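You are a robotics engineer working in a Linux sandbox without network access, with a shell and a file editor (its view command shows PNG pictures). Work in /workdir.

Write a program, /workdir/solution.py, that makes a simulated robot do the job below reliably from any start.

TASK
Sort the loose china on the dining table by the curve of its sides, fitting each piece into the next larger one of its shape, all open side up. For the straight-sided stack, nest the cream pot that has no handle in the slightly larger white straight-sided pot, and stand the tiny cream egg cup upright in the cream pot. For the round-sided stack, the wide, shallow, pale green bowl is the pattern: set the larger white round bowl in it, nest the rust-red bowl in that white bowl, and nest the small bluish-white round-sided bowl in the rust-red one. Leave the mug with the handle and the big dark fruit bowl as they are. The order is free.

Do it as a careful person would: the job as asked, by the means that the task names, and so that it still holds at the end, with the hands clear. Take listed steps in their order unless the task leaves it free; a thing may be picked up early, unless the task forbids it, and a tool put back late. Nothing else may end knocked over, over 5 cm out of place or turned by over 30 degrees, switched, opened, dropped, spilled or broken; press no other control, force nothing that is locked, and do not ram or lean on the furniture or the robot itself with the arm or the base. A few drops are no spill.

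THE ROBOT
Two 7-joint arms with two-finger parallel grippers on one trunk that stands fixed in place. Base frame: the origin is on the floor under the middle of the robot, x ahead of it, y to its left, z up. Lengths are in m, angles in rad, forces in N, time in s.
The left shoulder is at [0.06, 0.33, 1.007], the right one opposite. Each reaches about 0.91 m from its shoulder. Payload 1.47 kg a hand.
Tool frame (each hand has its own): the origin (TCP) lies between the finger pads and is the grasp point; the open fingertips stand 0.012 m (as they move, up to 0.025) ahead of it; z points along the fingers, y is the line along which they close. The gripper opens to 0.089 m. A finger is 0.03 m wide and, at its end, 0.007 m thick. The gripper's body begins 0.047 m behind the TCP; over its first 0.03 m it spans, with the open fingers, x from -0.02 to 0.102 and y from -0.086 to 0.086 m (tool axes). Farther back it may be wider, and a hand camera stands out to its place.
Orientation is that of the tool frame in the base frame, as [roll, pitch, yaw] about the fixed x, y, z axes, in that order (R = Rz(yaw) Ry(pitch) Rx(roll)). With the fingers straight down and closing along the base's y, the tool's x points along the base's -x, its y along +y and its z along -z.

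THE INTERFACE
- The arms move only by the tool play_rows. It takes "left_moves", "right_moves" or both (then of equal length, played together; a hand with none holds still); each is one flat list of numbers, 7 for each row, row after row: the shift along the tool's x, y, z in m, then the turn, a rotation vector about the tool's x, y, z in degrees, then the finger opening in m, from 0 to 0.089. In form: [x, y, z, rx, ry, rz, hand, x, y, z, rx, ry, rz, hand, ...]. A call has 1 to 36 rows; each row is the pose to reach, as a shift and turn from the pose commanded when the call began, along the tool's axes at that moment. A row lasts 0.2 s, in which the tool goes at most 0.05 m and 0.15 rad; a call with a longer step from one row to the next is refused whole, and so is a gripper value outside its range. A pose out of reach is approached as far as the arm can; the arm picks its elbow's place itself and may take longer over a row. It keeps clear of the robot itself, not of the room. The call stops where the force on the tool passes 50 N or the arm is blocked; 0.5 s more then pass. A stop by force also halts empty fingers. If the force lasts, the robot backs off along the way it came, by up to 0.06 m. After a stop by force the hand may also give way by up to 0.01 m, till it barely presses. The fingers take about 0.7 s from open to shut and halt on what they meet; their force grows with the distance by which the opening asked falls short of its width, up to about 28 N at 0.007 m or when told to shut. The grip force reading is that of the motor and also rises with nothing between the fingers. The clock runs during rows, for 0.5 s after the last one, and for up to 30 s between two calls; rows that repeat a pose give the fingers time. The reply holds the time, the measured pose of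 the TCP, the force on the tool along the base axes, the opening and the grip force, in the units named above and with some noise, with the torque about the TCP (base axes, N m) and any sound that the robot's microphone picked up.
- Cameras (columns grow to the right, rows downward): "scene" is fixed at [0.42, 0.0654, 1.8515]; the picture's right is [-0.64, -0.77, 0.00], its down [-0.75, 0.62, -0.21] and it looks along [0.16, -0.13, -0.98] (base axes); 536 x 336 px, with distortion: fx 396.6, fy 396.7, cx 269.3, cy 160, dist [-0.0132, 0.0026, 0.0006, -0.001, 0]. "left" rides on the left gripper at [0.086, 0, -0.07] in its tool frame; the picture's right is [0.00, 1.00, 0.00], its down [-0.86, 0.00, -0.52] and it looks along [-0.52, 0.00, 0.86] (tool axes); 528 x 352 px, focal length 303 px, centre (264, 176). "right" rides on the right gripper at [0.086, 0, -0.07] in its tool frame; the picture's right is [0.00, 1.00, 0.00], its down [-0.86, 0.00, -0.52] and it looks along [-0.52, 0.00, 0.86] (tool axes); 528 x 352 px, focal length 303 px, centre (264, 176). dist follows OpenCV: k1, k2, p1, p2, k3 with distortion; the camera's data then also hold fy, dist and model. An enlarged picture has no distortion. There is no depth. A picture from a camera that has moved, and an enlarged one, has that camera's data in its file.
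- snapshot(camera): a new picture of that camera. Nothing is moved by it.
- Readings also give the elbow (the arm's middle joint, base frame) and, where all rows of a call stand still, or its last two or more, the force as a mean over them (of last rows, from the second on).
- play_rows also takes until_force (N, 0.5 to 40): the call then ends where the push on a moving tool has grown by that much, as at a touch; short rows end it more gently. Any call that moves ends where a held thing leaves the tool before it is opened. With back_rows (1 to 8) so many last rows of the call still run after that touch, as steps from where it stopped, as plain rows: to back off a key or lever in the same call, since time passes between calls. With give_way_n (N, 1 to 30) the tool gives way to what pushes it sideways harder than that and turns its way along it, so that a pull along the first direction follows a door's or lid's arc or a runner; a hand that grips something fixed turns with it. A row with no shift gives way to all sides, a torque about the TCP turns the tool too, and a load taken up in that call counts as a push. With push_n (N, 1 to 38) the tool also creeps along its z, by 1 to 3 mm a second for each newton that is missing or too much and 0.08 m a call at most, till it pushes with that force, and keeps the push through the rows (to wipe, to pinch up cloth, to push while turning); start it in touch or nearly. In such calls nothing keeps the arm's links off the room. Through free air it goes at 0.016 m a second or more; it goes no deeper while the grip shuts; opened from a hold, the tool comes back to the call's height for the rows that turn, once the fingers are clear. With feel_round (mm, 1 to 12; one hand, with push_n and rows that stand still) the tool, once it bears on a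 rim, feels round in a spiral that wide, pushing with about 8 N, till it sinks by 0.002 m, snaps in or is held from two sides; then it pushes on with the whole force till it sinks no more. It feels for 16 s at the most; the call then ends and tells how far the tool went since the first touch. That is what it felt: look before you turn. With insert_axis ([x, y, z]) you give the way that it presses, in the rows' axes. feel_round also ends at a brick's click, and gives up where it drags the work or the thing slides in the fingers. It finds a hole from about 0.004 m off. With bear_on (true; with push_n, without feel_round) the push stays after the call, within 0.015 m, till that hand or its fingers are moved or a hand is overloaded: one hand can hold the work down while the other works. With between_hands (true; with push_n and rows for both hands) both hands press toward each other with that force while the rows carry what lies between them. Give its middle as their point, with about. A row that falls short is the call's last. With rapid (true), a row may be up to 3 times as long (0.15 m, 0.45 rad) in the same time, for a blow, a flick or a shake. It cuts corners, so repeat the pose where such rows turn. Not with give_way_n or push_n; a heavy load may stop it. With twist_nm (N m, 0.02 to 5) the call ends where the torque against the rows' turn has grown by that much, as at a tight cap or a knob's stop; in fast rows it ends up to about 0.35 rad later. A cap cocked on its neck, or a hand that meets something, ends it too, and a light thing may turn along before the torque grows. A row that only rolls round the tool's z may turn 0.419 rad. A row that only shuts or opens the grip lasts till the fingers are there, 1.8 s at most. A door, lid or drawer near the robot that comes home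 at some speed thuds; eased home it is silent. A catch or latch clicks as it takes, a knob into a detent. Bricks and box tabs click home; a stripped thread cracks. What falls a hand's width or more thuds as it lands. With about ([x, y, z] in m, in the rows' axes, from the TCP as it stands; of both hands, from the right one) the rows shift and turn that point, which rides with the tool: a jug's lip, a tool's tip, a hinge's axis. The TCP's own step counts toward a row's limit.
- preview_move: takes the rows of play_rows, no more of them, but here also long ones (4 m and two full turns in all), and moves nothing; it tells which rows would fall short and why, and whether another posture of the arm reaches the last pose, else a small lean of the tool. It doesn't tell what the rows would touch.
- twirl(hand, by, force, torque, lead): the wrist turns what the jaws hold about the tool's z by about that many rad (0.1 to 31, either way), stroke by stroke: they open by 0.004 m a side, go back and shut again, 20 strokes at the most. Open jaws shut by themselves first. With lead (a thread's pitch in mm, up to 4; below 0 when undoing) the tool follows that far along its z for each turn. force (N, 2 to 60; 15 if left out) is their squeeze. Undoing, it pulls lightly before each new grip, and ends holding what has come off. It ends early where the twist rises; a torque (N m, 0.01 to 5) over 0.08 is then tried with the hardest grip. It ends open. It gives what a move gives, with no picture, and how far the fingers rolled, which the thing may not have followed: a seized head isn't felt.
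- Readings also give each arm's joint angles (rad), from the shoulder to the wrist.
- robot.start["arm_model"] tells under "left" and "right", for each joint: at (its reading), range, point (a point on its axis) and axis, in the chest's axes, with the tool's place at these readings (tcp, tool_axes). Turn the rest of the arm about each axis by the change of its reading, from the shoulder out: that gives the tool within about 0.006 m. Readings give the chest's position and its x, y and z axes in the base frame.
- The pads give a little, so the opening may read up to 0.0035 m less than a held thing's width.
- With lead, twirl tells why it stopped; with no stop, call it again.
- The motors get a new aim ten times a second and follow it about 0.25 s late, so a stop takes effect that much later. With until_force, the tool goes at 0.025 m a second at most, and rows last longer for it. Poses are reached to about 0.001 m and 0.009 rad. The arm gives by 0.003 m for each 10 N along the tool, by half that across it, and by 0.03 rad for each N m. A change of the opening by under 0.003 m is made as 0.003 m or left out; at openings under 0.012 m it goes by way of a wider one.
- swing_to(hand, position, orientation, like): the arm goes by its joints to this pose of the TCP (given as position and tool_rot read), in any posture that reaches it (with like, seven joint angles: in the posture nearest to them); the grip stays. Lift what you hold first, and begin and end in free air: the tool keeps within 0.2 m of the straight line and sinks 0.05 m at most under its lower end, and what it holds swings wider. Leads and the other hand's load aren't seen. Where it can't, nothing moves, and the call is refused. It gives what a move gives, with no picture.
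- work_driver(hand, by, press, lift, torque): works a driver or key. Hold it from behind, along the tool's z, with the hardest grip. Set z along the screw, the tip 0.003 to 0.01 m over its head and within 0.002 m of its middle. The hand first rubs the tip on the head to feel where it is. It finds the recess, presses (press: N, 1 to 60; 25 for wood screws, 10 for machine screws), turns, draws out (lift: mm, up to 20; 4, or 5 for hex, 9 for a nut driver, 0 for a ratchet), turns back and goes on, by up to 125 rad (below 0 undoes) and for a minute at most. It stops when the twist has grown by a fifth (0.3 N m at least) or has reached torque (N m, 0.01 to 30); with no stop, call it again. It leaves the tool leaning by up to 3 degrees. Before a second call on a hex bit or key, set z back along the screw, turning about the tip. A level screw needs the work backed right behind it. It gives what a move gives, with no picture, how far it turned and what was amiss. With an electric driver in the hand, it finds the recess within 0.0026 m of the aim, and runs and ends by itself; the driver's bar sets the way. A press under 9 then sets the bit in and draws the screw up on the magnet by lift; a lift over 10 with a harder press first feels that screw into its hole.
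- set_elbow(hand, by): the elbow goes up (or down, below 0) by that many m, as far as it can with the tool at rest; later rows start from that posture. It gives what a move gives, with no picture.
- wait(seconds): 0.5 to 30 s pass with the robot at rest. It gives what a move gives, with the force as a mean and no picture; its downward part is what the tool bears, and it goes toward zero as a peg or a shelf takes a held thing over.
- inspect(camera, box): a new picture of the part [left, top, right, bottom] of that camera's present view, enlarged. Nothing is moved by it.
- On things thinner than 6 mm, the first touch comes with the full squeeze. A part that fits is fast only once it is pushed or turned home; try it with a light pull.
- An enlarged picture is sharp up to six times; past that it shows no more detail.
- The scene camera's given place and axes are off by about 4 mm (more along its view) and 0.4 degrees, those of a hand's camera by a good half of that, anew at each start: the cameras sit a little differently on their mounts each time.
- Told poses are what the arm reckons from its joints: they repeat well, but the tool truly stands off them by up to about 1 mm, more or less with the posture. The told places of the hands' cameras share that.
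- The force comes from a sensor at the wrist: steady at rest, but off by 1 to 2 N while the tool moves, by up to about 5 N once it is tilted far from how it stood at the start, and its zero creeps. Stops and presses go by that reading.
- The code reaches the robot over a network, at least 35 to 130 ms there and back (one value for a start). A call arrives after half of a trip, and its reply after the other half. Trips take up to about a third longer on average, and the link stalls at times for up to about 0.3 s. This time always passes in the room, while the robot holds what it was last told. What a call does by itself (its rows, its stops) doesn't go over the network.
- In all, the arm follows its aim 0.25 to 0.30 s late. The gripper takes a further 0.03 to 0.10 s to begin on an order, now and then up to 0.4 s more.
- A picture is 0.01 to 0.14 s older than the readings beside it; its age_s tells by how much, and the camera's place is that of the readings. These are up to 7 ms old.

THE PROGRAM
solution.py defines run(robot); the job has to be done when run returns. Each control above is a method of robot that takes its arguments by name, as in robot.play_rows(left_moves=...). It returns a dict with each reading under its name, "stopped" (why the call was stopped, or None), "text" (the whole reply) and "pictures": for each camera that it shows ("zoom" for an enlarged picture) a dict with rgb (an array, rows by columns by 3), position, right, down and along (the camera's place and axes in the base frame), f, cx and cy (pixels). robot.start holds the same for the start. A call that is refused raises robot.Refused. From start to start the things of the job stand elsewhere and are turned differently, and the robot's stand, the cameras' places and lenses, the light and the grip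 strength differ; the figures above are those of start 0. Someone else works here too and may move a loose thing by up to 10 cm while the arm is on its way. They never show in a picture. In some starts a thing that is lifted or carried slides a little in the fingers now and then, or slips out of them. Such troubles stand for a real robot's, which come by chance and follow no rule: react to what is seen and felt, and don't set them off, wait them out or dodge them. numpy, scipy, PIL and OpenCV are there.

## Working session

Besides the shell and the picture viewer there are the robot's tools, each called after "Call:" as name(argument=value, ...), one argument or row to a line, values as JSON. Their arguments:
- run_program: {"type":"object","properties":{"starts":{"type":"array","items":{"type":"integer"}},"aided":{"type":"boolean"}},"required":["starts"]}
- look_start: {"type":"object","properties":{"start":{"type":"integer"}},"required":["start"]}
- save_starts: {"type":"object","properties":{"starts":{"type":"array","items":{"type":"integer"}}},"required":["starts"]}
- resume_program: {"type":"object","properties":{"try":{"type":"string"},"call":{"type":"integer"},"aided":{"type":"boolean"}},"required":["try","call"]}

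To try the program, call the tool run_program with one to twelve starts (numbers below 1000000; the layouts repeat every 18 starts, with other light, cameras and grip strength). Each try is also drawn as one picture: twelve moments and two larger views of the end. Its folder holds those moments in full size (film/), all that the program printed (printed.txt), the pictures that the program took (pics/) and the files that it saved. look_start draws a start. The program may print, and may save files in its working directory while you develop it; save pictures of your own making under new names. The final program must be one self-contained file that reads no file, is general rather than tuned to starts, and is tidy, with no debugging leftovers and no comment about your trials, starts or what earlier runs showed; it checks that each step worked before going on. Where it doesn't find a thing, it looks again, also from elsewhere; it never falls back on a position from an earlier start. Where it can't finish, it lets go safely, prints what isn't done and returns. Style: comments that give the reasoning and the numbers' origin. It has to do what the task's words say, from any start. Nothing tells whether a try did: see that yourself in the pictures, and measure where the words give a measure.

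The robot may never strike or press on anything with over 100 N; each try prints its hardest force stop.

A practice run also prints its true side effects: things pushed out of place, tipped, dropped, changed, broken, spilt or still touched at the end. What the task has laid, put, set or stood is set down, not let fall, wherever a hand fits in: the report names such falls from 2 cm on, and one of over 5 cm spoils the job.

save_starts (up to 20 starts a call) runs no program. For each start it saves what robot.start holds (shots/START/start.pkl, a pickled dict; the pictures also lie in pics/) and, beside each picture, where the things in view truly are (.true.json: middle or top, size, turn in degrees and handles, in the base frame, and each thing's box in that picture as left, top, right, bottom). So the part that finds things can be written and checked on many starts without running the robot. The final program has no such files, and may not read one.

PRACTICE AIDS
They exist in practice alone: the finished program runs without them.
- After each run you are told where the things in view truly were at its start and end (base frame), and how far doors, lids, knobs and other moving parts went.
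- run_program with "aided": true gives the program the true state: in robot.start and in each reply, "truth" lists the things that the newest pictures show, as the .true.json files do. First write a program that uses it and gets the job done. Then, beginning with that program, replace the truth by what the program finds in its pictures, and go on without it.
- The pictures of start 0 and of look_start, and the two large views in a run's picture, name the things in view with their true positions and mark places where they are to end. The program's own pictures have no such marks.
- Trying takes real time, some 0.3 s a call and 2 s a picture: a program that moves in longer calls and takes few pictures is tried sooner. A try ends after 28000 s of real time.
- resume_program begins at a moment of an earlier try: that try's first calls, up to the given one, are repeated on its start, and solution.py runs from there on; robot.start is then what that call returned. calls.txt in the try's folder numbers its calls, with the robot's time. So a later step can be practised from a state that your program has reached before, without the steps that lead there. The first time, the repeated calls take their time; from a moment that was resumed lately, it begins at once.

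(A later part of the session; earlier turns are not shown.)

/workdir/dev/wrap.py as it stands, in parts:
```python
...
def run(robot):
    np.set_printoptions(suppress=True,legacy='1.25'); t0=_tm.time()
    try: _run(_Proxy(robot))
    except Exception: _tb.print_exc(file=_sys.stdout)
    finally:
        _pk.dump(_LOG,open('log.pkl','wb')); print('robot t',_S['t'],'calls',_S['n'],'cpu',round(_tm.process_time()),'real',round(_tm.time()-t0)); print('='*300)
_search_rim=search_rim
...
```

Call:
run_program(
  starts=[0,3,14,15,16,17,19,24],
  aided=true,
)

```text
start 0: the program ran to its end; ended at 418 s after 296 calls; force stops 0; side effects: none; picture: runs/017_start0/film.png
truly, at the start (base frame, m): sugar pot middle [0.532, 0.029, 0.788], turned -95.0 degrees; sugar basin1 top [0.748, -0.105, 0.765], turned 8.0 degrees; egg cup middle [0.53, -0.059, 0.784], turned 4.0 degrees; counter sugar top [0.532, 0.029, 0.765], turned -95.0 degrees; cereal bowl middle [0.589, -0.204, 0.788], turned 11.0 degrees; pasta bowl4 top [0.81, 0.11, 0.767], turned 90.0 degrees; soup bowl middle [0.597, 0.2, 0.791], turned 77.0 degrees; cereal bowl4 top [0.589, -0.204, 0.767], turned 11.0 degrees; dessert dish middle [0.834, -0.292, 0.783], turned 1.0 degrees; soup bowl3 top [0.597, 0.2, 0.767], turned 77.0 degrees
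truly, at the end (base frame, m): sugar pot middle [0.743, -0.107, 0.793], turned -15.0 degrees; egg cup middle [0.746, -0.107, 0.794], turned -88.0 degrees; counter sugar top [0.743, -0.107, 0.77], turned -15.0 degrees; cereal bowl middle [0.802, 0.109, 0.795], turned 49.0 degrees; pasta bowl4 top [0.81, 0.11, 0.767], turned 90.0 degrees; soup bowl middle [0.8, 0.109, 0.805], turned 2.0 degrees; cereal bowl4 top [0.802, 0.109, 0.774], turned 49.0 degrees; dessert dish middle [0.804, 0.108, 0.804], turned -100.0 degrees; soup bowl3 top [0.8, 0.109, 0.781], turned 2.0 degrees; napkin middle [0.679, -0.448, 0.761], its own corners [[0.818, -0.585, 0.761], [0.808, -0.31, 0.762], [0.541, -0.311, 0.766], [0.541, -0.589, 0.761]], 99% lying open; napkin middle [0.697, 0.453, 0.761], its own corners [[0.867, 0.32, 0.762], [0.833, 0.6, 0.764], [0.547, 0.575, 0.761], [0.58, 0.296, 0.761]], 100% lying open
truly, parts that move: right dining table drawer slides from 0 (shut) to 605 (open) mm: 0 at the start, 0 to 0 on the way, 0 at the end
285 small bluish-white bowl at [0.803 0.106 0.827] moved [ 0.7  1.7 -0. ] tilt 0.5 score 0.76 seen 1.00 err [-1.1 -1.6 -0. ] true tilt 0
   #287 t404.0 play_ l 17r p[0.7433, 0.13, 0.9523] F[0.1, -0.4, 0.3] q[-0.5, 0.8, 1.1, 1.5, -1.0, 0.8, 1.3] op 0.0887 0.0 
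     fit #288 small bluish-white bowl at [0.804 0.108 0.829] moved [1.3 2.2 1.8] tilt 0.1 score 0.80 seen 1.00 err [0.3 0.4 1.7] true tilt 0
     fit #288 pale green bowl at [0.81  0.11  0.806] moved [ 5.4  1.5 -0.7] tilt 0.4 score 0.59 seen 0.88 err [-0.2  0.  -0.2] true tilt 0
     fit #288 white bowl at [0.803 0.109 0.826] moved [-7.  -0.4  2.8] tilt 3.2 score 0.74 seen 1.00 err [-0.3 -0.8  2.8] true tilt 0
     fit #288 rust-red bowl at [0.8   0.112 0.837] moved [-2.7  2.1  2. ] tilt 1.3 score 0.77 seen 1.00 err [-0.1  1.8  1.5] true tilt 0
     fit #288 small bluish-white bowl at [0.804 0.109 0.829] moved [ 4.3 -2.8  2. ] tilt 1.0 score 0.81 seen 1.00 err [0.1 0.4 2. ] true tilt 0
   #289 t408.0 swing l 0r p[0.3795, 0.5799, 1.0296] F[-0.4, -0.8, 0.0] q[-2.3, 0.9, 2.1, 2.1, -0.8, 1.6, 0.6] op 0.0887 0.0 
     SURVEYfit #291 egg cup at [ 0.747 -0.106  0.818] moved [-1.9  0.8 -0. ] tilt 0.4 score 0.78 seen 1.00 err [ 0.7  1.1 -0. ] true tilt 0
     SURVEYfit #292 small bluish-white bowl at [0.804 0.108 0.827] moved [-0.3  1.3 -0.1] tilt 0.2 score 0.76 seen 1.00 err [ 0.5  0.4 -0.1] true tilt 0
   #294 t414.6 play_ r 22r p[0.71, -0.1101, 0.9531] F[-0.3, -0.5, -0.9] q[-0.4, 1.1, 1.4, 1.3, -1.2, 1.3, -1.0] op 0.0887 0.0 
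     fit #295 egg cup at [ 0.746 -0.105  0.82 ] moved [-0.6  0.7  1.8] tilt 0.7 score 0.79 seen 1.00 err [0.2 1.7 1.7] true tilt 0
     fit #295 white pot at [ 0.743 -0.103  0.819] moved [-3.4  1.8 -0.8] tilt 0.3 score 0.71 seen 1.00 err [ 0.3  1.6 -0.8] true tilt 0
     fit #295 cream pot at [ 0.742 -0.106  0.823] moved [-0.1 -2.3  2.5] tilt 0.9 score 0.79 seen 1.00 err [-0.2  1.3  2. ] true tilt 0
     fit #295 egg cup at [ 0.746 -0.105  0.82 ] moved [3.4 0.7 2. ] tilt 1.8 score 0.80 seen 1.00 err [0.4 1.7 2. ] true tilt 0
   #296 t418.4 swing r 0r p[0.3799, -0.5798, 1.0308] F[-0.3, -0.2, -0.7] q[-2.3, 0.9, 2.1, 2.1, -0.7, 1.6, 0.6] op 0.0887 0.1 
robot t 418.4 calls 296 cpu 77 real 1036
============================================================================================================================================================================================================================================================================================================

start 3: the program ran to its end; ended at 347 s after 258 calls; force stops 0; side effects: none; picture: runs/017_start3/film.png
truly, at the start (base frame, m): sugar pot middle [0.552, -0.004, 0.788], turned 83.0 degrees; sugar basin1 top [0.816, -0.137, 0.765], turned 24.0 degrees; egg cup middle [0.644, 0.028, 0.784], turned 156.0 degrees; counter sugar top [0.552, -0.004, 0.765], turned 83.0 degrees; cereal bowl middle [0.63, -0.23, 0.788], turned 90.0 degrees; pasta bowl4 top [0.81, 0.11, 0.767], turned 90.0 degrees; soup bowl middle [0.61, 0.21, 0.791], turned 90.0 degrees; cereal bowl4 top [0.63, -0.23, 0.767], turned 90.0 degrees; dessert dish middle [0.817, -0.304, 0.783], turned -161.0 degrees; soup bowl3 top [0.61, 0.21, 0.767], turned 90.0 degrees
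truly, at the end (base frame, m): sugar pot middle [0.814, -0.14, 0.793], turned 145.0 degrees; sugar basin1 top [0.812, -0.136, 0.765], turned 24.0 degrees; egg cup middle [0.817, -0.136, 0.794], turned 110.0 degrees; counter sugar top [0.814, -0.14, 0.77], turned 145.0 degrees; cereal bowl middle [0.79, 0.113, 0.795], turned 109.0 degrees; pasta bowl4 top [0.81, 0.11, 0.767], turned 90.0 degrees; soup bowl middle [0.788, 0.114, 0.805], turned 12.0 degrees; cereal bowl4 top [0.79, 0.113, 0.774], turned 109.0 degrees; dessert dish middle [0.789, 0.111, 0.804], turned 56.0 degrees; soup bowl3 top [0.788, 0.114, 0.781], turned 12.0 degrees; napkin middle [0.679, -0.448, 0.761], its own corners [[0.818, -0.585, 0.761], [0.808, -0.31, 0.762], [0.541, -0.311, 0.766], [0.541, -0.589, 0.761]], 99% lying open; napkin middle [0.697, 0.453, 0.761], its own corners [[0.867, 0.32, 0.762], [0.833, 0.6, 0.764], [0.547, 0.575, 0.761], [0.58, 0.296, 0.761]], 100% lying open
truly, parts that move: left dining table drawer slides from 0 (shut) to 605 (open) mm: 0 at the start, 0 to 0 on the way, 0 at the end
Yfit #247 small bluish-white bowl at [0.789 0.113 0.828] moved [0.5 2.1 0.9] tilt 0.6 score 0.78 seen 1.00 err [0.5 2.4 0.9] true tilt 0
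   #249 t334.6 play_ l 17r p[0.7249, 0.1262, 0.9512] F[0.5, -0.1, -0.2] q[-0.6, 0.9, 1.3, 1.6, -1.3, 0.9, -0.1] op 0.0889 0.1 
     fit #250 small bluish-white bowl at [0.789 0.11  0.829] moved [-0.  -3.4  1.4] tilt 0.4 score 0.80 seen 1.00 err [ 0.4 -1.   2.3] true tilt 0
     fit #250 pale green bowl at [0.81  0.109 0.806] moved [20.6 -0.6 -0.8] tilt 0.3 score 0.61 seen 0.82 err [-0.  -0.7 -0.3] true tilt 0
     fit #250 white bowl at [0.793 0.113 0.824] moved [-16.9   4.    1.1] tilt 1.7 score 0.70 seen 1.00 err [2.8 1.1 1.1] true tilt 0
     fit #250 rust-red bowl at [0.788 0.111 0.837] moved [-5.  -2.3  1.9] tilt 1.7 score 0.78 seen 1.00 err [ 0.1 -2.2  1.4] true tilt 0
     fit #250 small bluish-white bowl at [0.789 0.109 0.83 ] moved [ 1.3 -1.5  2.6] tilt 1.7 score 0.81 seen 1.00 err [ 0.1 -0.9  2.6] true tilt 0
   #251 t338.4 swing l 0r p[0.3795, 0.5796, 1.03] F[0.1, 0.1, -0.1] q[-2.3, 0.9, 2.1, 2.1, -0.7, 1.6, 0.6] op 0.0889 0.0 
     SURVEYfit #253 egg cup at [ 0.818 -0.138  0.819] moved [-0.  -0.   0.7] tilt 0.4 score 0.79 seen 1.00 err [ 1.7 -1.7  0.7] true tilt 0
     SURVEYfit #254 small bluish-white bowl at [0.789 0.11  0.828] moved [0.5 1.2 0.8] tilt 0.7 score 0.77 seen 1.00 err [ 0.5 -1.   0.8] true tilt 0
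   #256 t343.8 play_ r 17r p[0.7534, -0.1475, 0.943] F[0.3, 0.1, 0.1] q[-0.6, 1.0, 1.3, 1.5, -1.3, 0.9, -0.1] op 0.0886 0.0 
     fit #257 egg cup at [ 0.818 -0.134  0.821] moved [-0.5  3.3  1.8] tilt 0.6 score 0.79 seen 1.00 err [1.3 1.5 2.6] true tilt 0
     fit #257 white pot at [ 0.813 -0.134  0.819] moved [-4.8  0.6 -0.6] tilt 0.4 score 0.73 seen 1.00 err [ 1.   2.3 -0.6] true tilt 0
     fit #257 cream pot at [ 0.815 -0.138  0.823] moved [ 1.7 -3.8  2.7] tilt 1.2 score 0.77 seen 1.00 err [1.4 2.1 2.2] true tilt 0
     fit #257 egg cup at [ 0.817 -0.134  0.821] moved [2.6 3.3 3.1] tilt 1.8 score 0.79 seen 1.00 err [1.2 1.4 3.1] true tilt 0
   #258 t347.2 swing r 0r p[0.3804, -0.5798, 1.0299] F[-0.2, 0.0, -0.3] q[-2.3, 0.9, 2.1, 2.1, -0.7, 1.6, 0.7] op 0.0886 0.1 
robot t 347.2 calls 258 cpu 66 real 884
============================================================================================================================================================================================================================================================================================================

start 14: the program ran to its end; ended at 303 s after 208 calls; force stops 0; side effects: none; picture: runs/017_start14/film.png
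truly, at the start (base frame, m): sugar pot middle [0.632, -0.05, 0.788], turned 53.0 degrees; sugar basin1 top [0.807, -0.163, 0.765], turned 40.0 degrees; egg cup middle [0.526, -0.024, 0.784], turned -63.0 degrees; counter sugar top [0.632, -0.05, 0.765], turned 53.0 degrees; cereal bowl middle [0.63, -0.28, 0.788], turned 90.0 degrees; pasta bowl4 top [0.81, 0.06, 0.767], turned 90.0 degrees; soup bowl middle [0.594, 0.148, 0.791], turned -49.0 degrees; cereal bowl4 top [0.63, -0.28, 0.767], turned 90.0 degrees; dessert dish middle [0.8, -0.305, 0.783], turned -97.0 degrees; soup bowl3 top [0.594, 0.148, 0.767], turned -49.0 degrees
truly, at the end (base frame, m): sugar pot middle [0.803, -0.158, 0.793], turned -15.0 degrees; sugar basin1 top [0.805, -0.162, 0.765], turned 41.0 degrees; egg cup middle [0.805, -0.16, 0.794], turned -149.0 degrees; counter sugar top [0.803, -0.158, 0.77], turned -15.0 degrees; cereal bowl middle [0.803, 0.063, 0.795], turned 86.0 degrees; pasta bowl4 top [0.81, 0.06, 0.767], turned 90.0 degrees; soup bowl middle [0.801, 0.064, 0.805], turned -1.0 degrees; cereal bowl4 top [0.802, 0.063, 0.774], turned 86.0 degrees; dessert dish middle [0.807, 0.063, 0.804], turned 173.0 degrees; soup bowl3 top [0.801, 0.064, 0.781], turned -1.0 degrees; napkin middle [0.679, -0.498, 0.761], its own corners [[0.818, -0.635, 0.761], [0.808, -0.36, 0.762], [0.541, -0.361, 0.766], [0.541, -0.639, 0.761]], 99% lying open
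truly, parts that move: right dining table drawer slides from 0 (shut) to 605 (open) mm: 0 at the start, 0 to 0 on the way, 0 at the end; left dining table drawer slides from 0 (shut) to 605 (open) mm: 0 at the start, 0 to 0 on the way, 0 at the end
l bluish-white bowl at [0.807 0.064 0.828] moved [0.9 0.5 0.9] tilt 0.6 score 0.79 seen 1.00 err [-0.1  1.6  0.9] true tilt 0
   #199 t288.1 play_ l 18r p[0.7422, 0.0813, 0.9524] F[-0.3, 0.3, -0.2] q[-0.4, 1.0, 1.3, 1.4, -1.2, 0.9, -0.2] op 0.0884 0.1 
     fit #200 small bluish-white bowl at [0.806 0.061 0.829] moved [-0.5 -3.7  1.2] tilt 0.8 score 0.80 seen 1.00 err [-0.7 -1.9  2.1] true tilt 0
     fit #200 pale green bowl at [0.81  0.059 0.807] moved [ 4.  -2.  -0.1] tilt 0.3 score 0.61 seen 0.85 err [ 0.2 -1.3  0.4] true tilt 0
     fit #200 white bowl at [0.803 0.062 0.825] moved [-7.4  3.2  2.3] tilt 2.6 score 0.73 seen 1.00 err [0.5 0.1 2.3] true tilt 0
     fit #200 rust-red bowl at [0.8   0.061 0.837] moved [-2.8 -1.1  1.6] tilt 2.7 score 0.80 seen 1.00 err [-0.2 -1.8  1.2] true tilt 0
     fit #200 small bluish-white bowl at [0.806 0.061 0.829] moved [ 6.2 -0.3  2.2] tilt 1.5 score 0.80 seen 1.00 err [-0.9 -1.8  2.2] true tilt 0
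   #201 t292.8 swing l 0r p[0.3806, 0.5799, 1.0303] F[0.0, 0.3, 0.3] q[-2.3, 0.9, 2.1, 2.1, -0.7, 1.6, 0.6] op 0.0884 0.1 
     SURVEYfit #203 egg cup at [ 0.804 -0.163  0.819] moved [-1.7  0.4  0.7] tilt 0.6 score 0.78 seen 1.00 err [-0.4 -3.   0.7] true tilt 0
     SURVEYfit #204 small bluish-white bowl at [0.806 0.061 0.828] moved [0.3 1.8 0.9] tilt 0.5 score 0.79 seen 1.00 err [-0.7 -2.1  0.9] true tilt 0
   #206 t298.6 play_ r 16r p[0.7415, -0.1834, 0.9425] F[-0.2, -0.1, -0.3] q[-0.6, 0.8, 1.1, 1.6, -1.0, 0.7, 1.4] op 0.0889 0.0 
     fit #207 egg cup at [ 0.805 -0.161  0.82 ] moved [0.6 2.1 0.9] tilt 0.7 score 0.80 seen 1.00 err [ 0.2 -0.9  1.6] true tilt 0
     fit #207 white pot at [ 0.805 -0.163  0.821] moved [ 0.1 -1.5  0.5] tilt 0.2 score 0.72 seen 1.00 err [ 0.1 -0.4  0.5] true tilt 0
     fit #207 cream pot at [ 0.803 -0.159  0.822] moved [-1.9  4.   2. ] tilt 1.1 score 0.77 seen 1.00 err [ 0.7 -0.6  1.5] true tilt 0
     fit #207 egg cup at [ 0.805 -0.161  0.82 ] moved [ 1.7 -2.5  2. ] tilt 1.0 score 0.80 seen 1.00 err [ 0.3 -0.8  2. ] true tilt 0
   #208 t302.9 swing r 0r p[0.3803, -0.5804, 1.0301] F[-0.1, -0.2, -0.3] q[-2.3, 0.8, 2.1, 2.1, -0.7, 1.6, 0.6] op 0.0889 0.1 
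robot t 302.9 calls 208 cpu 48 real 732
============================================================================================================================================================================================================================================================================================================

start 15: the program ran to its end; ended at 422 s after 272 calls; force stops 0; side effects: none; picture: runs/017_start15/film.png
truly, at the start (base frame, m): sugar pot middle [0.573, 0.015, 0.788], turned -113.0 degrees; sugar basin1 top [0.797, 0.006, 0.765], turned 140.0 degrees; egg cup middle [0.583, 0.131, 0.784], turned -76.0 degrees; counter sugar top [0.573, 0.015, 0.765], turned -113.0 degrees; cereal bowl middle [0.63, -0.13, 0.788], turned 90.0 degrees; pasta bowl4 top [0.81, 0.21, 0.767], turned 90.0 degrees; soup bowl middle [0.606, 0.26, 0.791], turned -80.0 degrees; cereal bowl4 top [0.63, -0.13, 0.767], turned 90.0 degrees; dessert dish middle [0.841, -0.209, 0.783], turned 57.0 degrees; soup bowl3 top [0.606, 0.26, 0.767], turned -80.0 degrees; napkin middle [0.679, -0.348, 0.761], its own corners [[0.818, -0.485, 0.761], [0.808, -0.21, 0.762], [0.541, -0.211, 0.766], [0.541, -0.489, 0.761]], 99% lying open
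truly, at the end (base frame, m): sugar pot middle [0.795, 0.003, 0.793], turned -136.0 degrees; sugar basin1 top [0.798, 0.001, 0.765], turned 141.0 degrees; egg cup middle [0.801, 0.001, 0.794], turned -152.0 degrees; counter sugar top [0.795, 0.003, 0.77], turned -136.0 degrees; cereal bowl middle [0.799, 0.212, 0.795], turned 174.0 degrees; pasta bowl4 top [0.81, 0.21, 0.767], turned 90.0 degrees; soup bowl middle [0.798, 0.212, 0.805], turned -169.0 degrees; cereal bowl4 top [0.799, 0.212, 0.774], turned 174.0 degrees; dessert dish middle [0.798, 0.211, 0.804], turned 75.0 degrees; soup bowl3 top [0.798, 0.212, 0.781], turned -169.0 degrees; napkin middle [0.697, 0.552, 0.761], its own corners [[0.867, 0.42, 0.762], [0.833, 0.7, 0.764], [0.547, 0.674, 0.761], [0.58, 0.396, 0.761]], 100% lying open
truly, parts that move: right dining table drawer slides from 0 (shut) to 605 (open) mm: 0 at the start, 0 to 0 on the way, 0 at the end
   SURVEYfit #261 small bluish-white bowl at [0.799 0.21  0.828] moved [-0.5 -0.8  0.8] tilt 0.5 score 0.76 seen 1.00 err [ 0.8 -1.2  0.8] true tilt 0
   #263 t406.8 play_ l 21r p[0.7622, 0.2087, 0.9609] F[-0.1, 0.0, -1.2] q[-0.5, 1.1, 1.4, 1.1, -1.2, 1.4, -1.1] op 0.0887 0.1 
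     fit #264 small bluish-white bowl at [0.798 0.21  0.829] moved [-0.6  0.7  0.8] tilt 0.9 score 0.80 seen 1.00 err [ 0.2 -0.2  1.7] true tilt 0
     fit #264 pale green bowl at [0.81  0.211 0.806] moved [11.8  1.  -1.5] tilt 0.2 score 0.63 seen 0.83 err [ 0.1  1.4 -1. ] true tilt 0
     fit #264 white bowl at [0.8   0.213 0.825] moved [-10.6   1.5   1.8] tilt 3.8 score 0.72 seen 1.00 err [1.5 2.6 1.9] true tilt 0
     fit #264 rust-red bowl at [0.799 0.213 0.835] moved [-1.   0.5  0.3] tilt 1.1 score 0.68 seen 1.00 err [ 0.5  0.8 -0.2] true tilt 0
     fit #264 small bluish-white bowl at [0.799 0.211 0.828] moved [-0.  -2.8  1.1] tilt 1.6 score 0.80 seen 1.00 err [0.5 0.3 1.1] true tilt 0
   #265 t410.8 swing l 0r p[0.3797, 0.5795, 1.0298] F[0.5, -0.2, -0.1] q[-2.3, 0.9, 2.1, 2.1, -0.7, 1.6, 0.6] op 0.0887 0.1 
     SURVEYfit #267 egg cup at [0.8   0.002 0.818] moved [ 3.  -1.   0.4] tilt 0.0 score 0.80 seen 1.00 err [-0.7  0.8  0.4] true tilt 0
     SURVEYfit #268 small bluish-white bowl at [0.798 0.21  0.828] moved [-1.  -0.2  1.1] tilt 0.4 score 0.75 seen 1.00 err [ 0.2 -0.5  1.1] true tilt 0
   #270 t417.3 play_ l 19r p[0.7418, 0.0348, 0.942] F[0.1, -0.3, -2.2] q[-0.2, 0.9, 1.0, 1.4, -1.0, 0.8, 1.3] op 0.0887 0.0 
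     fit #271 egg cup at [0.801 0.002 0.819] moved [0.8 0.6 1. ] tilt 0.3 score 0.78 seen 1.00 err [0.2 1.4 1.4] true tilt 0
     fit #271 white pot at [0.799 0.002 0.821] moved [-2.3 -0.9  0.7] tilt 0.3 score 0.70 seen 1.00 err [0.9 0.4 0.7] true tilt 0
     fit #271 cream pot at [0.795 0.004 0.822] moved [-3.5  2.3  2.3] tilt 0.6 score 0.79 seen 1.00 err [0.1 0.6 1.8] true tilt 0
     fit #271 egg cup at [0.801 0.002 0.82 ] moved [ 5.6 -1.3  2.1] tilt 1.4 score 0.79 seen 1.00 err [0.2 1.  2.1] true tilt 0
   #272 t422.1 swing l 0r p[0.3808, 0.5797, 1.0304] F[-0.1, -0.5, -0.2] q[-2.3, 0.9, 2.1, 2.1, -0.7, 1.6, 0.7] op 0.0887 0.1 
robot t 422.1 calls 272 cpu 91 real 1018
============================================================================================================================================================================================================================================================================================================

start 16: the program ran to its end; ended at 323 s after 226 calls; force stops 0; side effects: none; picture: runs/017_start16/film.png
truly, at the start (base frame, m): sugar pot middle [0.562, -0.013, 0.788], turned -75.0 degrees; sugar basin1 top [0.787, -0.092, 0.765], turned 116.0 degrees; egg cup middle [0.549, 0.088, 0.784], turned 134.0 degrees; counter sugar top [0.562, -0.013, 0.765], turned -75.0 degrees; cereal bowl middle [0.63, -0.23, 0.788], turned 90.0 degrees; pasta bowl4 top [0.81, 0.11, 0.767], turned 90.0 degrees; soup bowl middle [0.61, 0.21, 0.791], turned 90.0 degrees; cereal bowl4 top [0.63, -0.23, 0.767], turned 90.0 degrees; dessert dish middle [0.816, -0.287, 0.783], turned -12.0 degrees; soup bowl3 top [0.61, 0.21, 0.767], turned 90.0 degrees
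truly, at the end (base frame, m): sugar pot middle [0.786, -0.097, 0.793], turned -146.0 degrees; sugar basin1 top [0.783, -0.096, 0.765], turned 116.0 degrees; egg cup middle [0.787, -0.093, 0.794], turned 141.0 degrees; counter sugar top [0.786, -0.097, 0.77], turned -146.0 degrees; cereal bowl middle [0.8, 0.11, 0.795], turned 109.0 degrees; pasta bowl4 top [0.81, 0.11, 0.767], turned 90.0 degrees; soup bowl middle [0.797, 0.112, 0.805], turned 6.0 degrees; cereal bowl4 top [0.8, 0.11, 0.774], turned 109.0 degrees; dessert dish middle [0.8, 0.111, 0.804], turned 59.0 degrees; soup bowl3 top [0.797, 0.112, 0.781], turned 6.0 degrees; napkin middle [0.679, -0.448, 0.761], its own corners [[0.818, -0.585, 0.761], [0.808, -0.31, 0.762], [0.541, -0.311, 0.766], [0.541, -0.589, 0.761]], 99% lying open; napkin middle [0.697, 0.452, 0.761], its own corners [[0.867, 0.32, 0.762], [0.833, 0.6, 0.764], [0.547, 0.574, 0.761], [0.58, 0.296, 0.761]], 100% lying open
truly, parts that move: right dining table drawer slides from 0 (shut) to 605 (open) mm: 0 at the start, 0 to 0 on the way, 0 at the end
mall bluish-white bowl at [0.798 0.108 0.829] moved [0.1 1.1 2.3] tilt 1.1 score 0.74 seen 1.00 err [-2.1 -2.5  2.3] true tilt 0
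   #217 t308.0 play_ l 17r p[0.7331, 0.1214, 0.952] F[-0.5, 0.0, -0.2] q[-0.6, 1.0, 1.3, 1.5, -1.2, 0.9, -0.1] op 0.0883 0.1 
     fit #218 small bluish-white bowl at [0.799 0.11  0.83 ] moved [1.5 1.5 0.2] tilt 1.0 score 0.81 seen 1.00 err [-0.7 -1.   2.5] true tilt 0
     fit #218 pale green bowl at [0.81  0.11  0.806] moved [10.8 -0.1 -1. ] tilt 0.3 score 0.64 seen 0.86 err [-0.2 -0.3 -0.5] true tilt 0
     fit #218 white bowl at [0.8   0.111 0.826] moved [-10.1   0.9   2.7] tilt 2.5 score 0.74 seen 1.00 err [-0.2  1.7  2.7] true tilt 0
     fit #218 rust-red bowl at [0.796 0.11  0.837] moved [-3.5 -0.8  2. ] tilt 1.7 score 0.77 seen 1.00 err [-0.4 -1.4  1.5] true tilt 0
     fit #218 small bluish-white bowl at [0.799 0.11  0.829] moved [ 2.9 -0.1  2.3] tilt 1.2 score 0.81 seen 1.00 err [-0.6 -0.9  2.3] true tilt 0
   #219 t311.7 swing l 0r p[0.3799, 0.5808, 1.0301] F[-0.6, 0.4, -0.4] q[-2.3, 0.9, 2.1, 2.1, -0.7, 1.6, 0.6] op 0.0883 0.0 
     SURVEYfit #221 egg cup at [ 0.787 -0.095  0.82 ] moved [5.2 2.6 1.8] tilt 0.6 score 0.76 seen 1.00 err [ 0.2 -2.   1.8] true tilt 0
     SURVEYfit #222 small bluish-white bowl at [0.799 0.11  0.829] moved [-0.8  0.2  2.1] tilt 1.1 score 0.74 seen 1.00 err [-0.5 -0.8  2.2] true tilt 0
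   #224 t318.1 play_ r 17r p[0.7269, -0.1223, 0.9451] F[0.0, -0.3, 0.2] q[-0.5, 0.8, 1.1, 1.6, -1.0, 0.7, 1.4] op 0.089 0.1 
     fit #225 egg cup at [ 0.786 -0.094  0.821] moved [-0.5  1.4  0.9] tilt 0.7 score 0.79 seen 1.00 err [-0.3 -0.6  2.7] true tilt 0
     fit #225 white pot at [ 0.783 -0.097  0.821] moved [-3.9 -3.1  0.8] tilt 0.3 score 0.73 seen 1.00 err [-0.4 -0.5  0.8] true tilt 0
     fit #225 cream pot at [ 0.785 -0.098  0.823] moved [ 2.4 -0.9  3.1] tilt 1.1 score 0.79 seen 1.00 err [-0.6 -1.   2.6] true tilt 0
     fit #225 egg cup at [ 0.786 -0.094  0.821] moved [1.5 4.1 2.6] tilt 1.0 score 0.79 seen 1.00 err [-0.1 -0.4  2.6] true tilt 0
   #226 t322.5 swing r 0r p[0.3802, -0.5798, 1.0296] F[0.1, 0.0, 0.3] q[-2.3, 0.9, 2.1, 2.1, -0.8, 1.6, 0.7] op 0.089 0.0 
robot t 322.5 calls 226 cpu 51 real 802
============================================================================================================================================================================================================================================================================================================

start 17: the program ran to its end; ended at 349 s after 243 calls; force stops 0; side effects: none; picture: runs/017_start17/film.png
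truly, at the start (base frame, m): sugar pot middle [0.649, -0.075, 0.788], turned -177.0 degrees; sugar basin1 top [0.771, -0.178, 0.765], turned 103.0 degrees; egg cup middle [0.539, -0.019, 0.784], turned 118.0 degrees; counter sugar top [0.649, -0.075, 0.765], turned -177.0 degrees; cereal bowl middle [0.579, -0.28, 0.788], turned 109.0 degrees; pasta bowl4 top [0.81, 0.01, 0.767], turned 90.0 degrees; soup bowl middle [0.555, 0.105, 0.791], turned -91.0 degrees; cereal bowl4 top [0.579, -0.28, 0.767], turned 109.0 degrees; dessert dish middle [0.84, -0.421, 0.783], turned 117.0 degrees; soup bowl3 top [0.555, 0.105, 0.767], turned -91.0 degrees; napkin middle [0.697, 0.353, 0.761], its own corners [[0.867, 0.22, 0.762], [0.833, 0.5, 0.764], [0.547, 0.475, 0.761], [0.58, 0.196, 0.761]], 100% lying open
truly, at the end (base frame, m): sugar pot middle [0.764, -0.181, 0.793], turned 88.0 degrees; sugar basin1 top [0.765, -0.18, 0.765], turned 104.0 degrees; egg cup middle [0.768, -0.18, 0.794], turned 10.0 degrees; counter sugar top [0.764, -0.181, 0.77], turned 88.0 degrees; cereal bowl middle [0.81, 0.009, 0.795], turned -134.0 degrees; pasta bowl4 top [0.81, 0.01, 0.767], turned 90.0 degrees; soup bowl middle [0.807, 0.008, 0.805], turned 42.0 degrees; cereal bowl4 top [0.81, 0.009, 0.774], turned -134.0 degrees; dessert dish middle [0.813, 0.007, 0.804], turned -130.0 degrees; soup bowl3 top [0.807, 0.008, 0.781], turned 42.0 degrees; napkin middle [0.679, -0.548, 0.761], its own corners [[0.818, -0.685, 0.761], [0.808, -0.41, 0.762], [0.541, -0.411, 0.766], [0.541, -0.689, 0.761]], 99% lying open
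truly, parts that move: left dining table drawer slides from 0 (shut) to 605 (open) mm: 0 at the start, 0 to 0 on the way, 0 at the end
URVEYfit #232 small bluish-white bowl at [0.813 0.005 0.828] moved [-1.1 -0.6  0.9] tilt 0.3 score 0.78 seen 1.00 err [-0.1 -1.5  0.9] true tilt 0
   #234 t335.8 play_ l 20r p[0.7556, 0.0365, 0.9522] F[-0.1, 0.1, 0.8] q[-0.2, 0.9, 1.0, 1.3, -1.0, 0.8, 1.3] op 0.0888 0.0 
     fit #235 small bluish-white bowl at [0.813 0.008 0.829] moved [0.3 2.2 0.6] tilt 0.4 score 0.80 seen 1.00 err [0.2 0.6 1.5] true tilt 0
     fit #235 pale green bowl at [0.81  0.011 0.806] moved [-3.2  2.9 -0.7] tilt 0.6 score 0.51 seen 0.94 err [-0.   0.8 -0.2] true tilt 0
     fit #235 white bowl at [0.81  0.01  0.826] moved [-0.4 -1.   2.9] tilt 3.1 score 0.73 seen 1.00 err [-0.9 -0.9  3. ] true tilt 0
     fit #235 rust-red bowl at [0.808 0.011 0.837] moved [-1.6  1.7  2. ] tilt 1.5 score 0.70 seen 1.00 err [0.5 2.7 1.5] true tilt 0
     fit #235 small bluish-white bowl at [0.813 0.008 0.829] moved [ 5.1 -3.1  1.6] tilt 1.2 score 0.80 seen 1.00 err [0.  0.7 1.6] true tilt 0
   #236 t339.8 swing l 0r p[0.3798, 0.5801, 1.0302] F[-0.3, -0.2, 0.5] q[-2.3, 0.9, 2.1, 2.1, -0.7, 1.6, 0.6] op 0.0888 0.1 
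     SURVEYfit #238 egg cup at [ 0.768 -0.18   0.819] moved [-0.5  0.1  1. ] tilt 0.3 score 0.79 seen 1.00 err [-0.4  0.4  1. ] true tilt 0
     SURVEYfit #239 small bluish-white bowl at [0.813 0.008 0.828] moved [-0.7 -1.   1.1] tilt 0.1 score 0.78 seen 1.00 err [0.3 0.6 1.1] true tilt 0
   #241 t345.9 play_ r 21r p[0.7312, -0.1793, 0.9553] F[-0.1, 0.1, 1.0] q[-0.5, 1.1, 1.4, 1.3, -1.2, 1.3, -1.0] op 0.0888 0.0 
     fit #242 egg cup at [ 0.768 -0.179  0.821] moved [0.2 0.4 1.5] tilt 0.3 score 0.79 seen 1.00 err [-0.   0.7  2.5] true tilt 0
     fit #242 white pot at [ 0.765 -0.18   0.819] moved [-2.6 -0.8 -1.1] tilt 0.3 score 0.69 seen 1.00 err [ 0.3  0.1 -1.1] true tilt 0
     fit #242 cream pot at [ 0.764 -0.18   0.823] moved [-1.6 -0.2  2.5] tilt 0.7 score 0.78 seen 1.00 err [0.  0.6 2. ] true tilt 0
     fit #242 egg cup at [ 0.768 -0.179  0.82 ] moved [4.  1.2 2.5] tilt 1.8 score 0.79 seen 1.00 err [0.5 0.7 2.5] true tilt 0
   #243 t349.4 swing r 0r p[0.3798, -0.5805, 1.0304] F[0.3, -0.2, 0.5] q[-2.3, 0.9, 2.1, 2.1, -0.8, 1.6, 0.7] op 0.0888 0.2 
robot t 349.4 calls 243 cpu 52 real 858
============================================================================================================================================================================================================================================================================================================

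start 19: the program ran to its end; ended at 330 s after 218 calls; force stops 0; side effects: none; picture: runs/017_start19/film.png
truly, at the start (base frame, m): sugar pot middle [0.68, -0.14, 0.788], turned 22.0 degrees; sugar basin1 top [0.82, -0.21, 0.765], turned 90.0 degrees; egg cup middle [0.579, -0.193, 0.784], turned -80.0 degrees; counter sugar top [0.68, -0.14, 0.765], turned 22.0 degrees; cereal bowl middle [0.68, -0.33, 0.788], turned 90.0 degrees; pasta bowl4 top [0.86, 0.01, 0.767], turned 90.0 degrees; soup bowl middle [0.607, 0.118, 0.791], turned 96.0 degrees; cereal bowl4 top [0.68, -0.33, 0.767], turned 90.0 degrees; dessert dish middle [0.856, -0.352, 0.783], turned 109.0 degrees; soup bowl3 top [0.607, 0.118, 0.767], turned 96.0 degrees
truly, at the end (base frame, m): sugar pot middle [0.818, -0.205, 0.793], turned 75.0 degrees; sugar basin1 top [0.816, -0.207, 0.765], turned 92.0 degrees; egg cup middle [0.823, -0.207, 0.794], turned -2.0 degrees; counter sugar top [0.818, -0.205, 0.77], turned 75.0 degrees; cereal bowl middle [0.852, 0.017, 0.795], turned 170.0 degrees; pasta bowl4 top [0.86, 0.01, 0.767], turned 90.0 degrees; soup bowl middle [0.85, 0.018, 0.805], turned 163.0 degrees; cereal bowl4 top [0.852, 0.017, 0.774], turned 170.0 degrees; dessert dish middle [0.856, 0.015, 0.804], turned 108.0 degrees; soup bowl3 top [0.85, 0.018, 0.781], turned 163.0 degrees; napkin middle [0.729, -0.548, 0.761], its own corners [[0.868, -0.685, 0.761], [0.858, -0.41, 0.762], [0.591, -0.411, 0.766], [0.591, -0.689, 0.761]], 99% lying open
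truly, parts that move: right dining table drawer slides from 0 (shut) to 605 (open) mm: 0 at the start, 0 to 0 on the way, 0 at the end; left dining table drawer slides from 0 (shut) to 605 (open) mm: 0 at the start, 0 to 0 on the way, 0 at the end
 #207 small bluish-white bowl at [0.857 0.014 0.826] moved [-0.9  0.9 -0.8] tilt 0.2 score 0.80 seen 1.00 err [ 1.  -0.6 -0.8] true tilt 0
   #209 t317.0 play_ l 23r p[0.7884, 0.0321, 0.9478] F[0.1, 0.1, 0.7] q[-0.2, 1.2, 1.3, 1.0, -1.3, 1.1, -1.1] op 0.0888 0.0 
     fit #210 small bluish-white bowl at [0.857 0.015 0.828] moved [0.3 0.7 1.6] tilt 0.4 score 0.77 seen 1.00 err [1.3 0.1 0.9] true tilt 0
     fit #210 pale green bowl at [0.861 0.01  0.807] moved [ 4.  -5.5 -0.2] tilt 0.6 score 0.64 seen 0.81 err [ 1.3 -0.5  0.3] true tilt 0
     fit #210 white bowl at [0.855 0.016 0.825] moved [-6.5  6.1  2.5] tilt 6.5 score 0.68 seen 1.00 err [4.8 0.9 2.7] true tilt 0
     fit #210 rust-red bowl at [0.852 0.018 0.834] moved [-2.7  2.  -0.5] tilt 1.1 score 0.64 seen 1.00 err [ 2.  -0.9 -1. ] true tilt 0
     fit #210 small bluish-white bowl at [0.856 0.014 0.83 ] moved [ 4.  -3.5  2.7] tilt 0.8 score 0.77 seen 1.00 err [-0.4 -0.6  2.7] true tilt 0
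   #211 t321.2 swing l 0r p[0.3794, 0.5801, 1.0301] F[0.1, 0.2, 0.9] q[-2.3, 0.9, 2.1, 2.1, -0.7, 1.6, 0.6] op 0.0888 0.1 
     SURVEYfit #213 egg cup at [ 0.825 -0.208  0.819] moved [-0.1 -1.8  0.8] tilt 0.4 score 0.80 seen 1.00 err [ 2.1 -1.   0.8] true tilt 0
     SURVEYfit #214 small bluish-white bowl at [0.857 0.015 0.826] moved [-0.5 -0.9 -0.7] tilt 0.2 score 0.80 seen 1.00 err [ 1.2  0.1 -0.7] true tilt 0
   #216 t326.8 play_ r 16r p[0.7604, -0.2132, 0.9419] F[0.5, 0.5, 0.1] q[-0.7, 0.9, 1.2, 1.5, -1.2, 0.8, -0.1] op 0.0888 0.1 
     fit #217 egg cup at [ 0.823 -0.207  0.82 ] moved [-2.1  0.7  1.3] tilt 0.5 score 0.75 seen 1.00 err [ 0.  -0.4  2.2] true tilt 0
     fit #217 white pot at [ 0.816 -0.206  0.818] moved [-6.9  0.7 -1.6] tilt 0.0 score 0.67 seen 1.00 err [ 0.2  0.6 -1.6] true tilt 0
     fit #217 cream pot at [ 0.818 -0.205  0.824] moved [2.  1.8 4.1] tilt 0.4 score 0.75 seen 1.00 err [0.2 0.1 3.6] true tilt 0
     fit #217 egg cup at [ 0.823 -0.207  0.822] moved [ 4.7 -2.   3.7] tilt 1.6 score 0.76 seen 1.00 err [ 0.4 -0.2  3.7] true tilt 0
   #218 t330.2 swing r 0r p[0.3802, -0.5798, 1.0299] F[0.8, 0.3, 0.5] q[-2.3, 0.9, 2.1, 2.1, -0.8, 1.6, 0.7] op 0.0888 0.1 
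robot t 330.2 calls 218 cpu 69 real 823
============================================================================================================================================================================================================================================================================================================

start 24: the program ran to its end; ended at 397 s after 262 calls; force stops 0; side effects: none; picture: runs/017_start24/film.png
truly, at the start (base frame, m): sugar pot middle [0.575, -0.054, 0.788], turned 111.0 degrees; sugar basin1 top [0.748, -0.071, 0.765], turned -3.0 degrees; egg cup middle [0.54, 0.054, 0.784], turned 163.0 degrees; counter sugar top [0.575, -0.054, 0.765], turned 111.0 degrees; cereal bowl middle [0.569, -0.207, 0.788], turned -175.0 degrees; pasta bowl4 top [0.81, 0.11, 0.767], turned 90.0 degrees; soup bowl middle [0.596, 0.203, 0.791], turned 165.0 degrees; cereal bowl4 top [0.569, -0.207, 0.767], turned -175.0 degrees; dessert dish middle [0.827, -0.325, 0.784], turned -135.0 degrees; soup bowl3 top [0.596, 0.203, 0.767], turned 165.0 degrees
truly, at the end (base frame, m): sugar pot middle [0.744, -0.076, 0.793], turned 22.0 degrees; sugar basin1 top [0.743, -0.075, 0.765], turned -4.0 degrees; egg cup middle [0.747, -0.074, 0.794], turned 83.0 degrees; counter sugar top [0.744, -0.076, 0.77], turned 22.0 degrees; cereal bowl middle [0.799, 0.11, 0.795], turned -114.0 degrees; pasta bowl4 top [0.81, 0.11, 0.767], turned 90.0 degrees; soup bowl middle [0.8, 0.109, 0.805], turned 80.0 degrees; cereal bowl4 top [0.799, 0.11, 0.774], turned -114.0 degrees; dessert dish middle [0.798, 0.108, 0.804], turned 60.0 degrees; soup bowl3 top [0.8, 0.109, 0.781], turned 80.0 degrees; napkin middle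 [0.679, -0.448, 0.761], its own corners [[0.818, -0.585, 0.761], [0.808, -0.31, 0.762], [0.541, -0.311, 0.766], [0.541, -0.589, 0.761]], 99% lying open; napkin middle [0.697, 0.452, 0.761], its own corners [[0.867, 0.32, 0.762], [0.833, 0.6, 0.764], [0.547, 0.574, 0.761], [0.58, 0.296, 0.761]], 100% lying open
truly, parts that move: right dining table drawer slides from 0 (shut) to 605 (open) mm: 0 at the start, 0 to 0 on the way, 0 at the end
1 small bluish-white bowl at [0.798 0.109 0.828] moved [0.3 0.3 0.9] tilt 0.9 score 0.76 seen 1.00 err [-0.4  1.8  0.9] true tilt 0
   #253 t380.6 play_ l 17r p[0.7334, 0.1233, 0.95] F[0.7, 0.2, -0.1] q[-0.6, 1.0, 1.3, 1.5, -1.3, 0.9, -0.1] op 0.0887 0.2 
     fit #254 small bluish-white bowl at [0.797 0.108 0.829] moved [-0.7 -1.7  1. ] tilt 0.9 score 0.81 seen 1.00 err [-1.1  0.1  1.9] true tilt 0
     fit #254 pale green bowl at [0.81  0.111 0.806] moved [12.4  2.9 -1. ] tilt 0.6 score 0.62 seen 0.86 err [-0.7  0.7 -0.5] true tilt 0
     fit #254 white bowl at [0.8   0.112 0.824] moved [-9.3  1.2  1.1] tilt 2.2 score 0.71 seen 1.00 err [2.2 2.1 1.2] true tilt 0
     fit #254 rust-red bowl at [0.797 0.109 0.837] moved [-3.3 -2.9  2. ] tilt 2.5 score 0.77 seen 1.00 err [-1.9 -0.2  1.5] true tilt 0
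     fit #254 small bluish-white bowl at [0.797 0.108 0.829] moved [ 0.3 -1.2  2. ] tilt 0.8 score 0.81 seen 1.00 err [-1.1  0.1  2. ] true tilt 0
   #255 t384.6 swing l 0r p[0.3799, 0.5798, 1.0299] F[0.7, -0.2, 0.2] q[-2.3, 0.9, 2.1, 2.1, -0.7, 1.6, 0.6] op 0.0887 0.0 
     SURVEYfit #257 egg cup at [ 0.747 -0.073  0.818] moved [3.8 1.9 0.2] tilt 0.1 score 0.80 seen 1.00 err [-0.4  0.6  0.2] true tilt 0
     SURVEYfit #258 small bluish-white bowl at [0.797 0.108 0.828] moved [-0.4 -1.3  0.7] tilt 0.6 score 0.76 seen 1.00 err [-1.   0.1  0.7] true tilt 0
   #260 t392.3 play_ r 22r p[0.7096, -0.079, 0.9541] F[0.0, -0.2, 0.0] q[-0.3, 1.1, 1.4, 1.2, -1.2, 1.3, -1.1] op 0.0887 0.1 
     fit #261 egg cup at [ 0.746 -0.073  0.82 ] moved [-0.4 -0.   1.4] tilt 0.6 score 0.78 seen 1.00 err [-0.6  0.4  1.6] true tilt 0
     fit #261 white pot at [ 0.743 -0.075  0.818] moved [-3.5 -1.3 -1.5] tilt 0.4 score 0.68 seen 1.00 err [-0.5  0.4 -1.5] true tilt 0
     fit #261 cream pot at [ 0.742 -0.075  0.822] moved [-0.2 -0.3  2.4] tilt 0.4 score 0.78 seen 1.00 err [-1.4  0.9  1.9] true tilt 0
     fit #261 egg cup at [ 0.746 -0.073  0.82 ] moved [3.4 1.6 2.1] tilt 1.6 score 0.79 seen 1.00 err [-0.5  0.3  2.2] true tilt 0
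   #262 t397.0 swing r 0r p[0.381, -0.5797, 1.0301] F[0.0, -0.1, 0.0] q[-2.2, 0.9, 2.1, 2.1, -0.7, 1.6, 0.6] op 0.0887 0.1 
robot t 397.0 calls 262 cpu 62 real 1013
============================================================================================================================================================================================================================================================================================================
```

```bash
cd /workdir/dev && sed -i "s/print('='\*300)/print('\\\\n'*1700)/" wrap.py && python3 summ.py 017
```

```text
017_start0 | cre r fall7 | egg r SLIP#57 +1.3s tcpz 0.837 -> tilt 0 [0.76, 0.808] | egg r fall17 | egg r SLIP#115 +3.7s tcpz 0.873 -> tilt 0 [0.76, 0.808] | egg r fall0 | whi l fall0 | rus l fall5 | sma r fall0 | sma l fall5
    end tilts [0, 0, 0, 0, 0, 0, 0] low 
     Setback: the right arm was stopped in row 2 (right hand): the held thing left the tool; the commanded pose is now the measured one.
     SEARCH #73 egg cup at [ 0.529 -0.053  0.805] moved [-0.9 -0.8 -2.8] tilt 5.2 score 0.66 err [-1.9  1.9 -2.5] true tilt 0 cpu 7
     Setback: the egg cup slipped out of the fingers.
     SEARCH #101 egg cup at [ 0.526 -0.057  0.807] moved [-13.9   0.7  -1.3] tilt 8.8 score 0.67 err [ 0.4  5.1 -0.7] true tilt 0 cpu 7
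     Setback: the right arm was stopped in row 9 (right hand): the held thing left the tool; the commanded pose is now the measured one.
     SEARCH #131 egg cup at [ 0.594 -0.068  0.806] moved [-14.5   0.7  -2.4] tilt 6.0 score 0.65 err [ 1.6  3.  -2. ] true tilt 0 cpu 7
017_start14 | cre r fall9 | egg r fall0 | whi l fall0 | rus l fall5 | sma r fall0 | sma l fall0
    end tilts [0, 0, 0, 0, 0, 0, 0] low 
017_start15 | cre r fall3 | egg l fall0 | whi l fall0 | rus l fall7 | sma r SLIP#198 +4.8s tcpz 0.837 -> tilt 0 [0.76, 0.806] | sma l fall1
    end tilts [0, 0, 0, 0, 0, 0, 0] low #22cre0.13 #22cre0.16 #219sma0.36 #250sma0.46 #250sma0.46
     Setback: the cream pot is not where it was.
     Setback: the right arm falls short of its aim.
     SEARCH #69 cream pot at [0.798 0.005 0.822] moved [-0.1 -1.3  7.1] tilt 1.0 score 0.76 err [ 0.7 -0.5  1.7] true tilt 0 cpu 6
     Setback: the right arm was stopped in row 15 (right hand): the held thing left the tool; the commanded pose is now the measured one.
     SEARCH #212 small bluish-white bowl at [0.812 0.009 0.805] moved [130.7 103.1   0.1] tilt 8.2 score 0.63 err [127.7 102.2  -0.4] true tilt 0 cpu 7
     Setback: a finger met something at the small bluish-white bowl.
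     SEARCH #236 small bluish-white bowl at [ 0.681 -0.093  0.806] moved [-0.2  0.8  1.2] tilt 0.7 score 0.64 err [ 0.5 -0.5  0.2] true tilt 0 cpu 7
017_start16 | cre r fall9 | egg r fall0 | whi l fall0 | rus l fall6 | sma r fall0 | sma l fall2
    end tilts [0, 0, 0, 0, 0, 0, 0] low 
     Setback: the right arm falls short of its aim.
     SEARCH #78 egg cup at [ 0.787 -0.093  0.82 ] moved [-2.1  0.2 10.3] tilt 1.4 score 0.78 err [ 0.2 -0.4  1.7] true tilt 0 cpu 6
017_start17 | cre r fall5 | egg r fall0 | whi r fall-1 | rus l fall-1 | sma r SLIP#161 +3.7s tcpz 0.839 -> tilt 0 [0.76, 0.806] | sma r slid#189+1.0s:12 slid#192+3.9s:10 slid#193+5.5s:11 slid#194+7.8s:11 fall-5 tilt11>5 | sma r fall1
    end tilts [0, 0, 0, 0, 0, 0, 0] low #190sma0.31
     Setback: the right arm was stopped in row 10 (right hand): the held thing left the tool; the commanded pose is now the measured one.
     SEARCH #175 small bluish-white bowl at [ 0.717 -0.372  0.807] moved [-0.5  0.4  0.4] tilt 2.3 score 0.68 err [-0.4  1.   1.4] true tilt 0 cpu 6
     Setback: the small bluish-white bowl slides in the fingers.
017_start19 | cre r fall5 | egg r fall0 | whi r fall0 | rus l fall5 | sma r fall2
    end tilts [0, 0, 0, 0, 0, 0, 0] low #53egg0.14 #53egg0.14
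     Setback: the egg cup is not where it was.
     Setback: the right arm falls short of its aim.
     SEARCH #97 egg cup at [ 0.823 -0.208  0.821] moved [ 0.3  1.5 11.8] tilt 2.2 score 0.75 err [ 0.4 -1.3  2.6] true tilt 0 cpu 7
017_start24 | cre r fall6 | egg r fall0 | whi l fall0 | rus l fall7 | sma r SLIP#182 +3.7s tcpz 0.838 -> tilt 0 [0.76, 0.806] | sma r fall0 | sma l fall4
    end tilts [0, 0, 0, 0, 0, 0, 0] low #96whi0.10 #96whi0.15
     Setback: the white bowl is not where it was.
     Setback: the right arm was stopped in row 9 (right hand): the held thing left the tool; the commanded pose is now the measured one.
     SEARCH #196 small bluish-white bowl at [ 0.739 -0.253  0.807] moved [-1.  -0.5  1.8] tilt 1.6 score 0.66 err [-0.   0.6  1.3] true tilt 0 cpu 7
017_start3 | cre r fall3 | egg r fall0 | whi l fall0 | rus l fall8 | sma r fall0 | sma l fall9 tilt0>4
    end tilts [0, 0, 0, 0, 0, 0, 0] low #23cre0.11 #23cre0.12
     Setback: the cream pot is not where it was.
     Setback: the right arm falls short of its aim.
     Setback: the right arm falls short of its aim.
     SEARCH #101 egg cup at [ 0.817 -0.135  0.82 ] moved [-3.3  0.3 11.2] tilt 3.9 score 0.77 err [1.7 1.2 2. ] true tilt 0 cpu 7
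```

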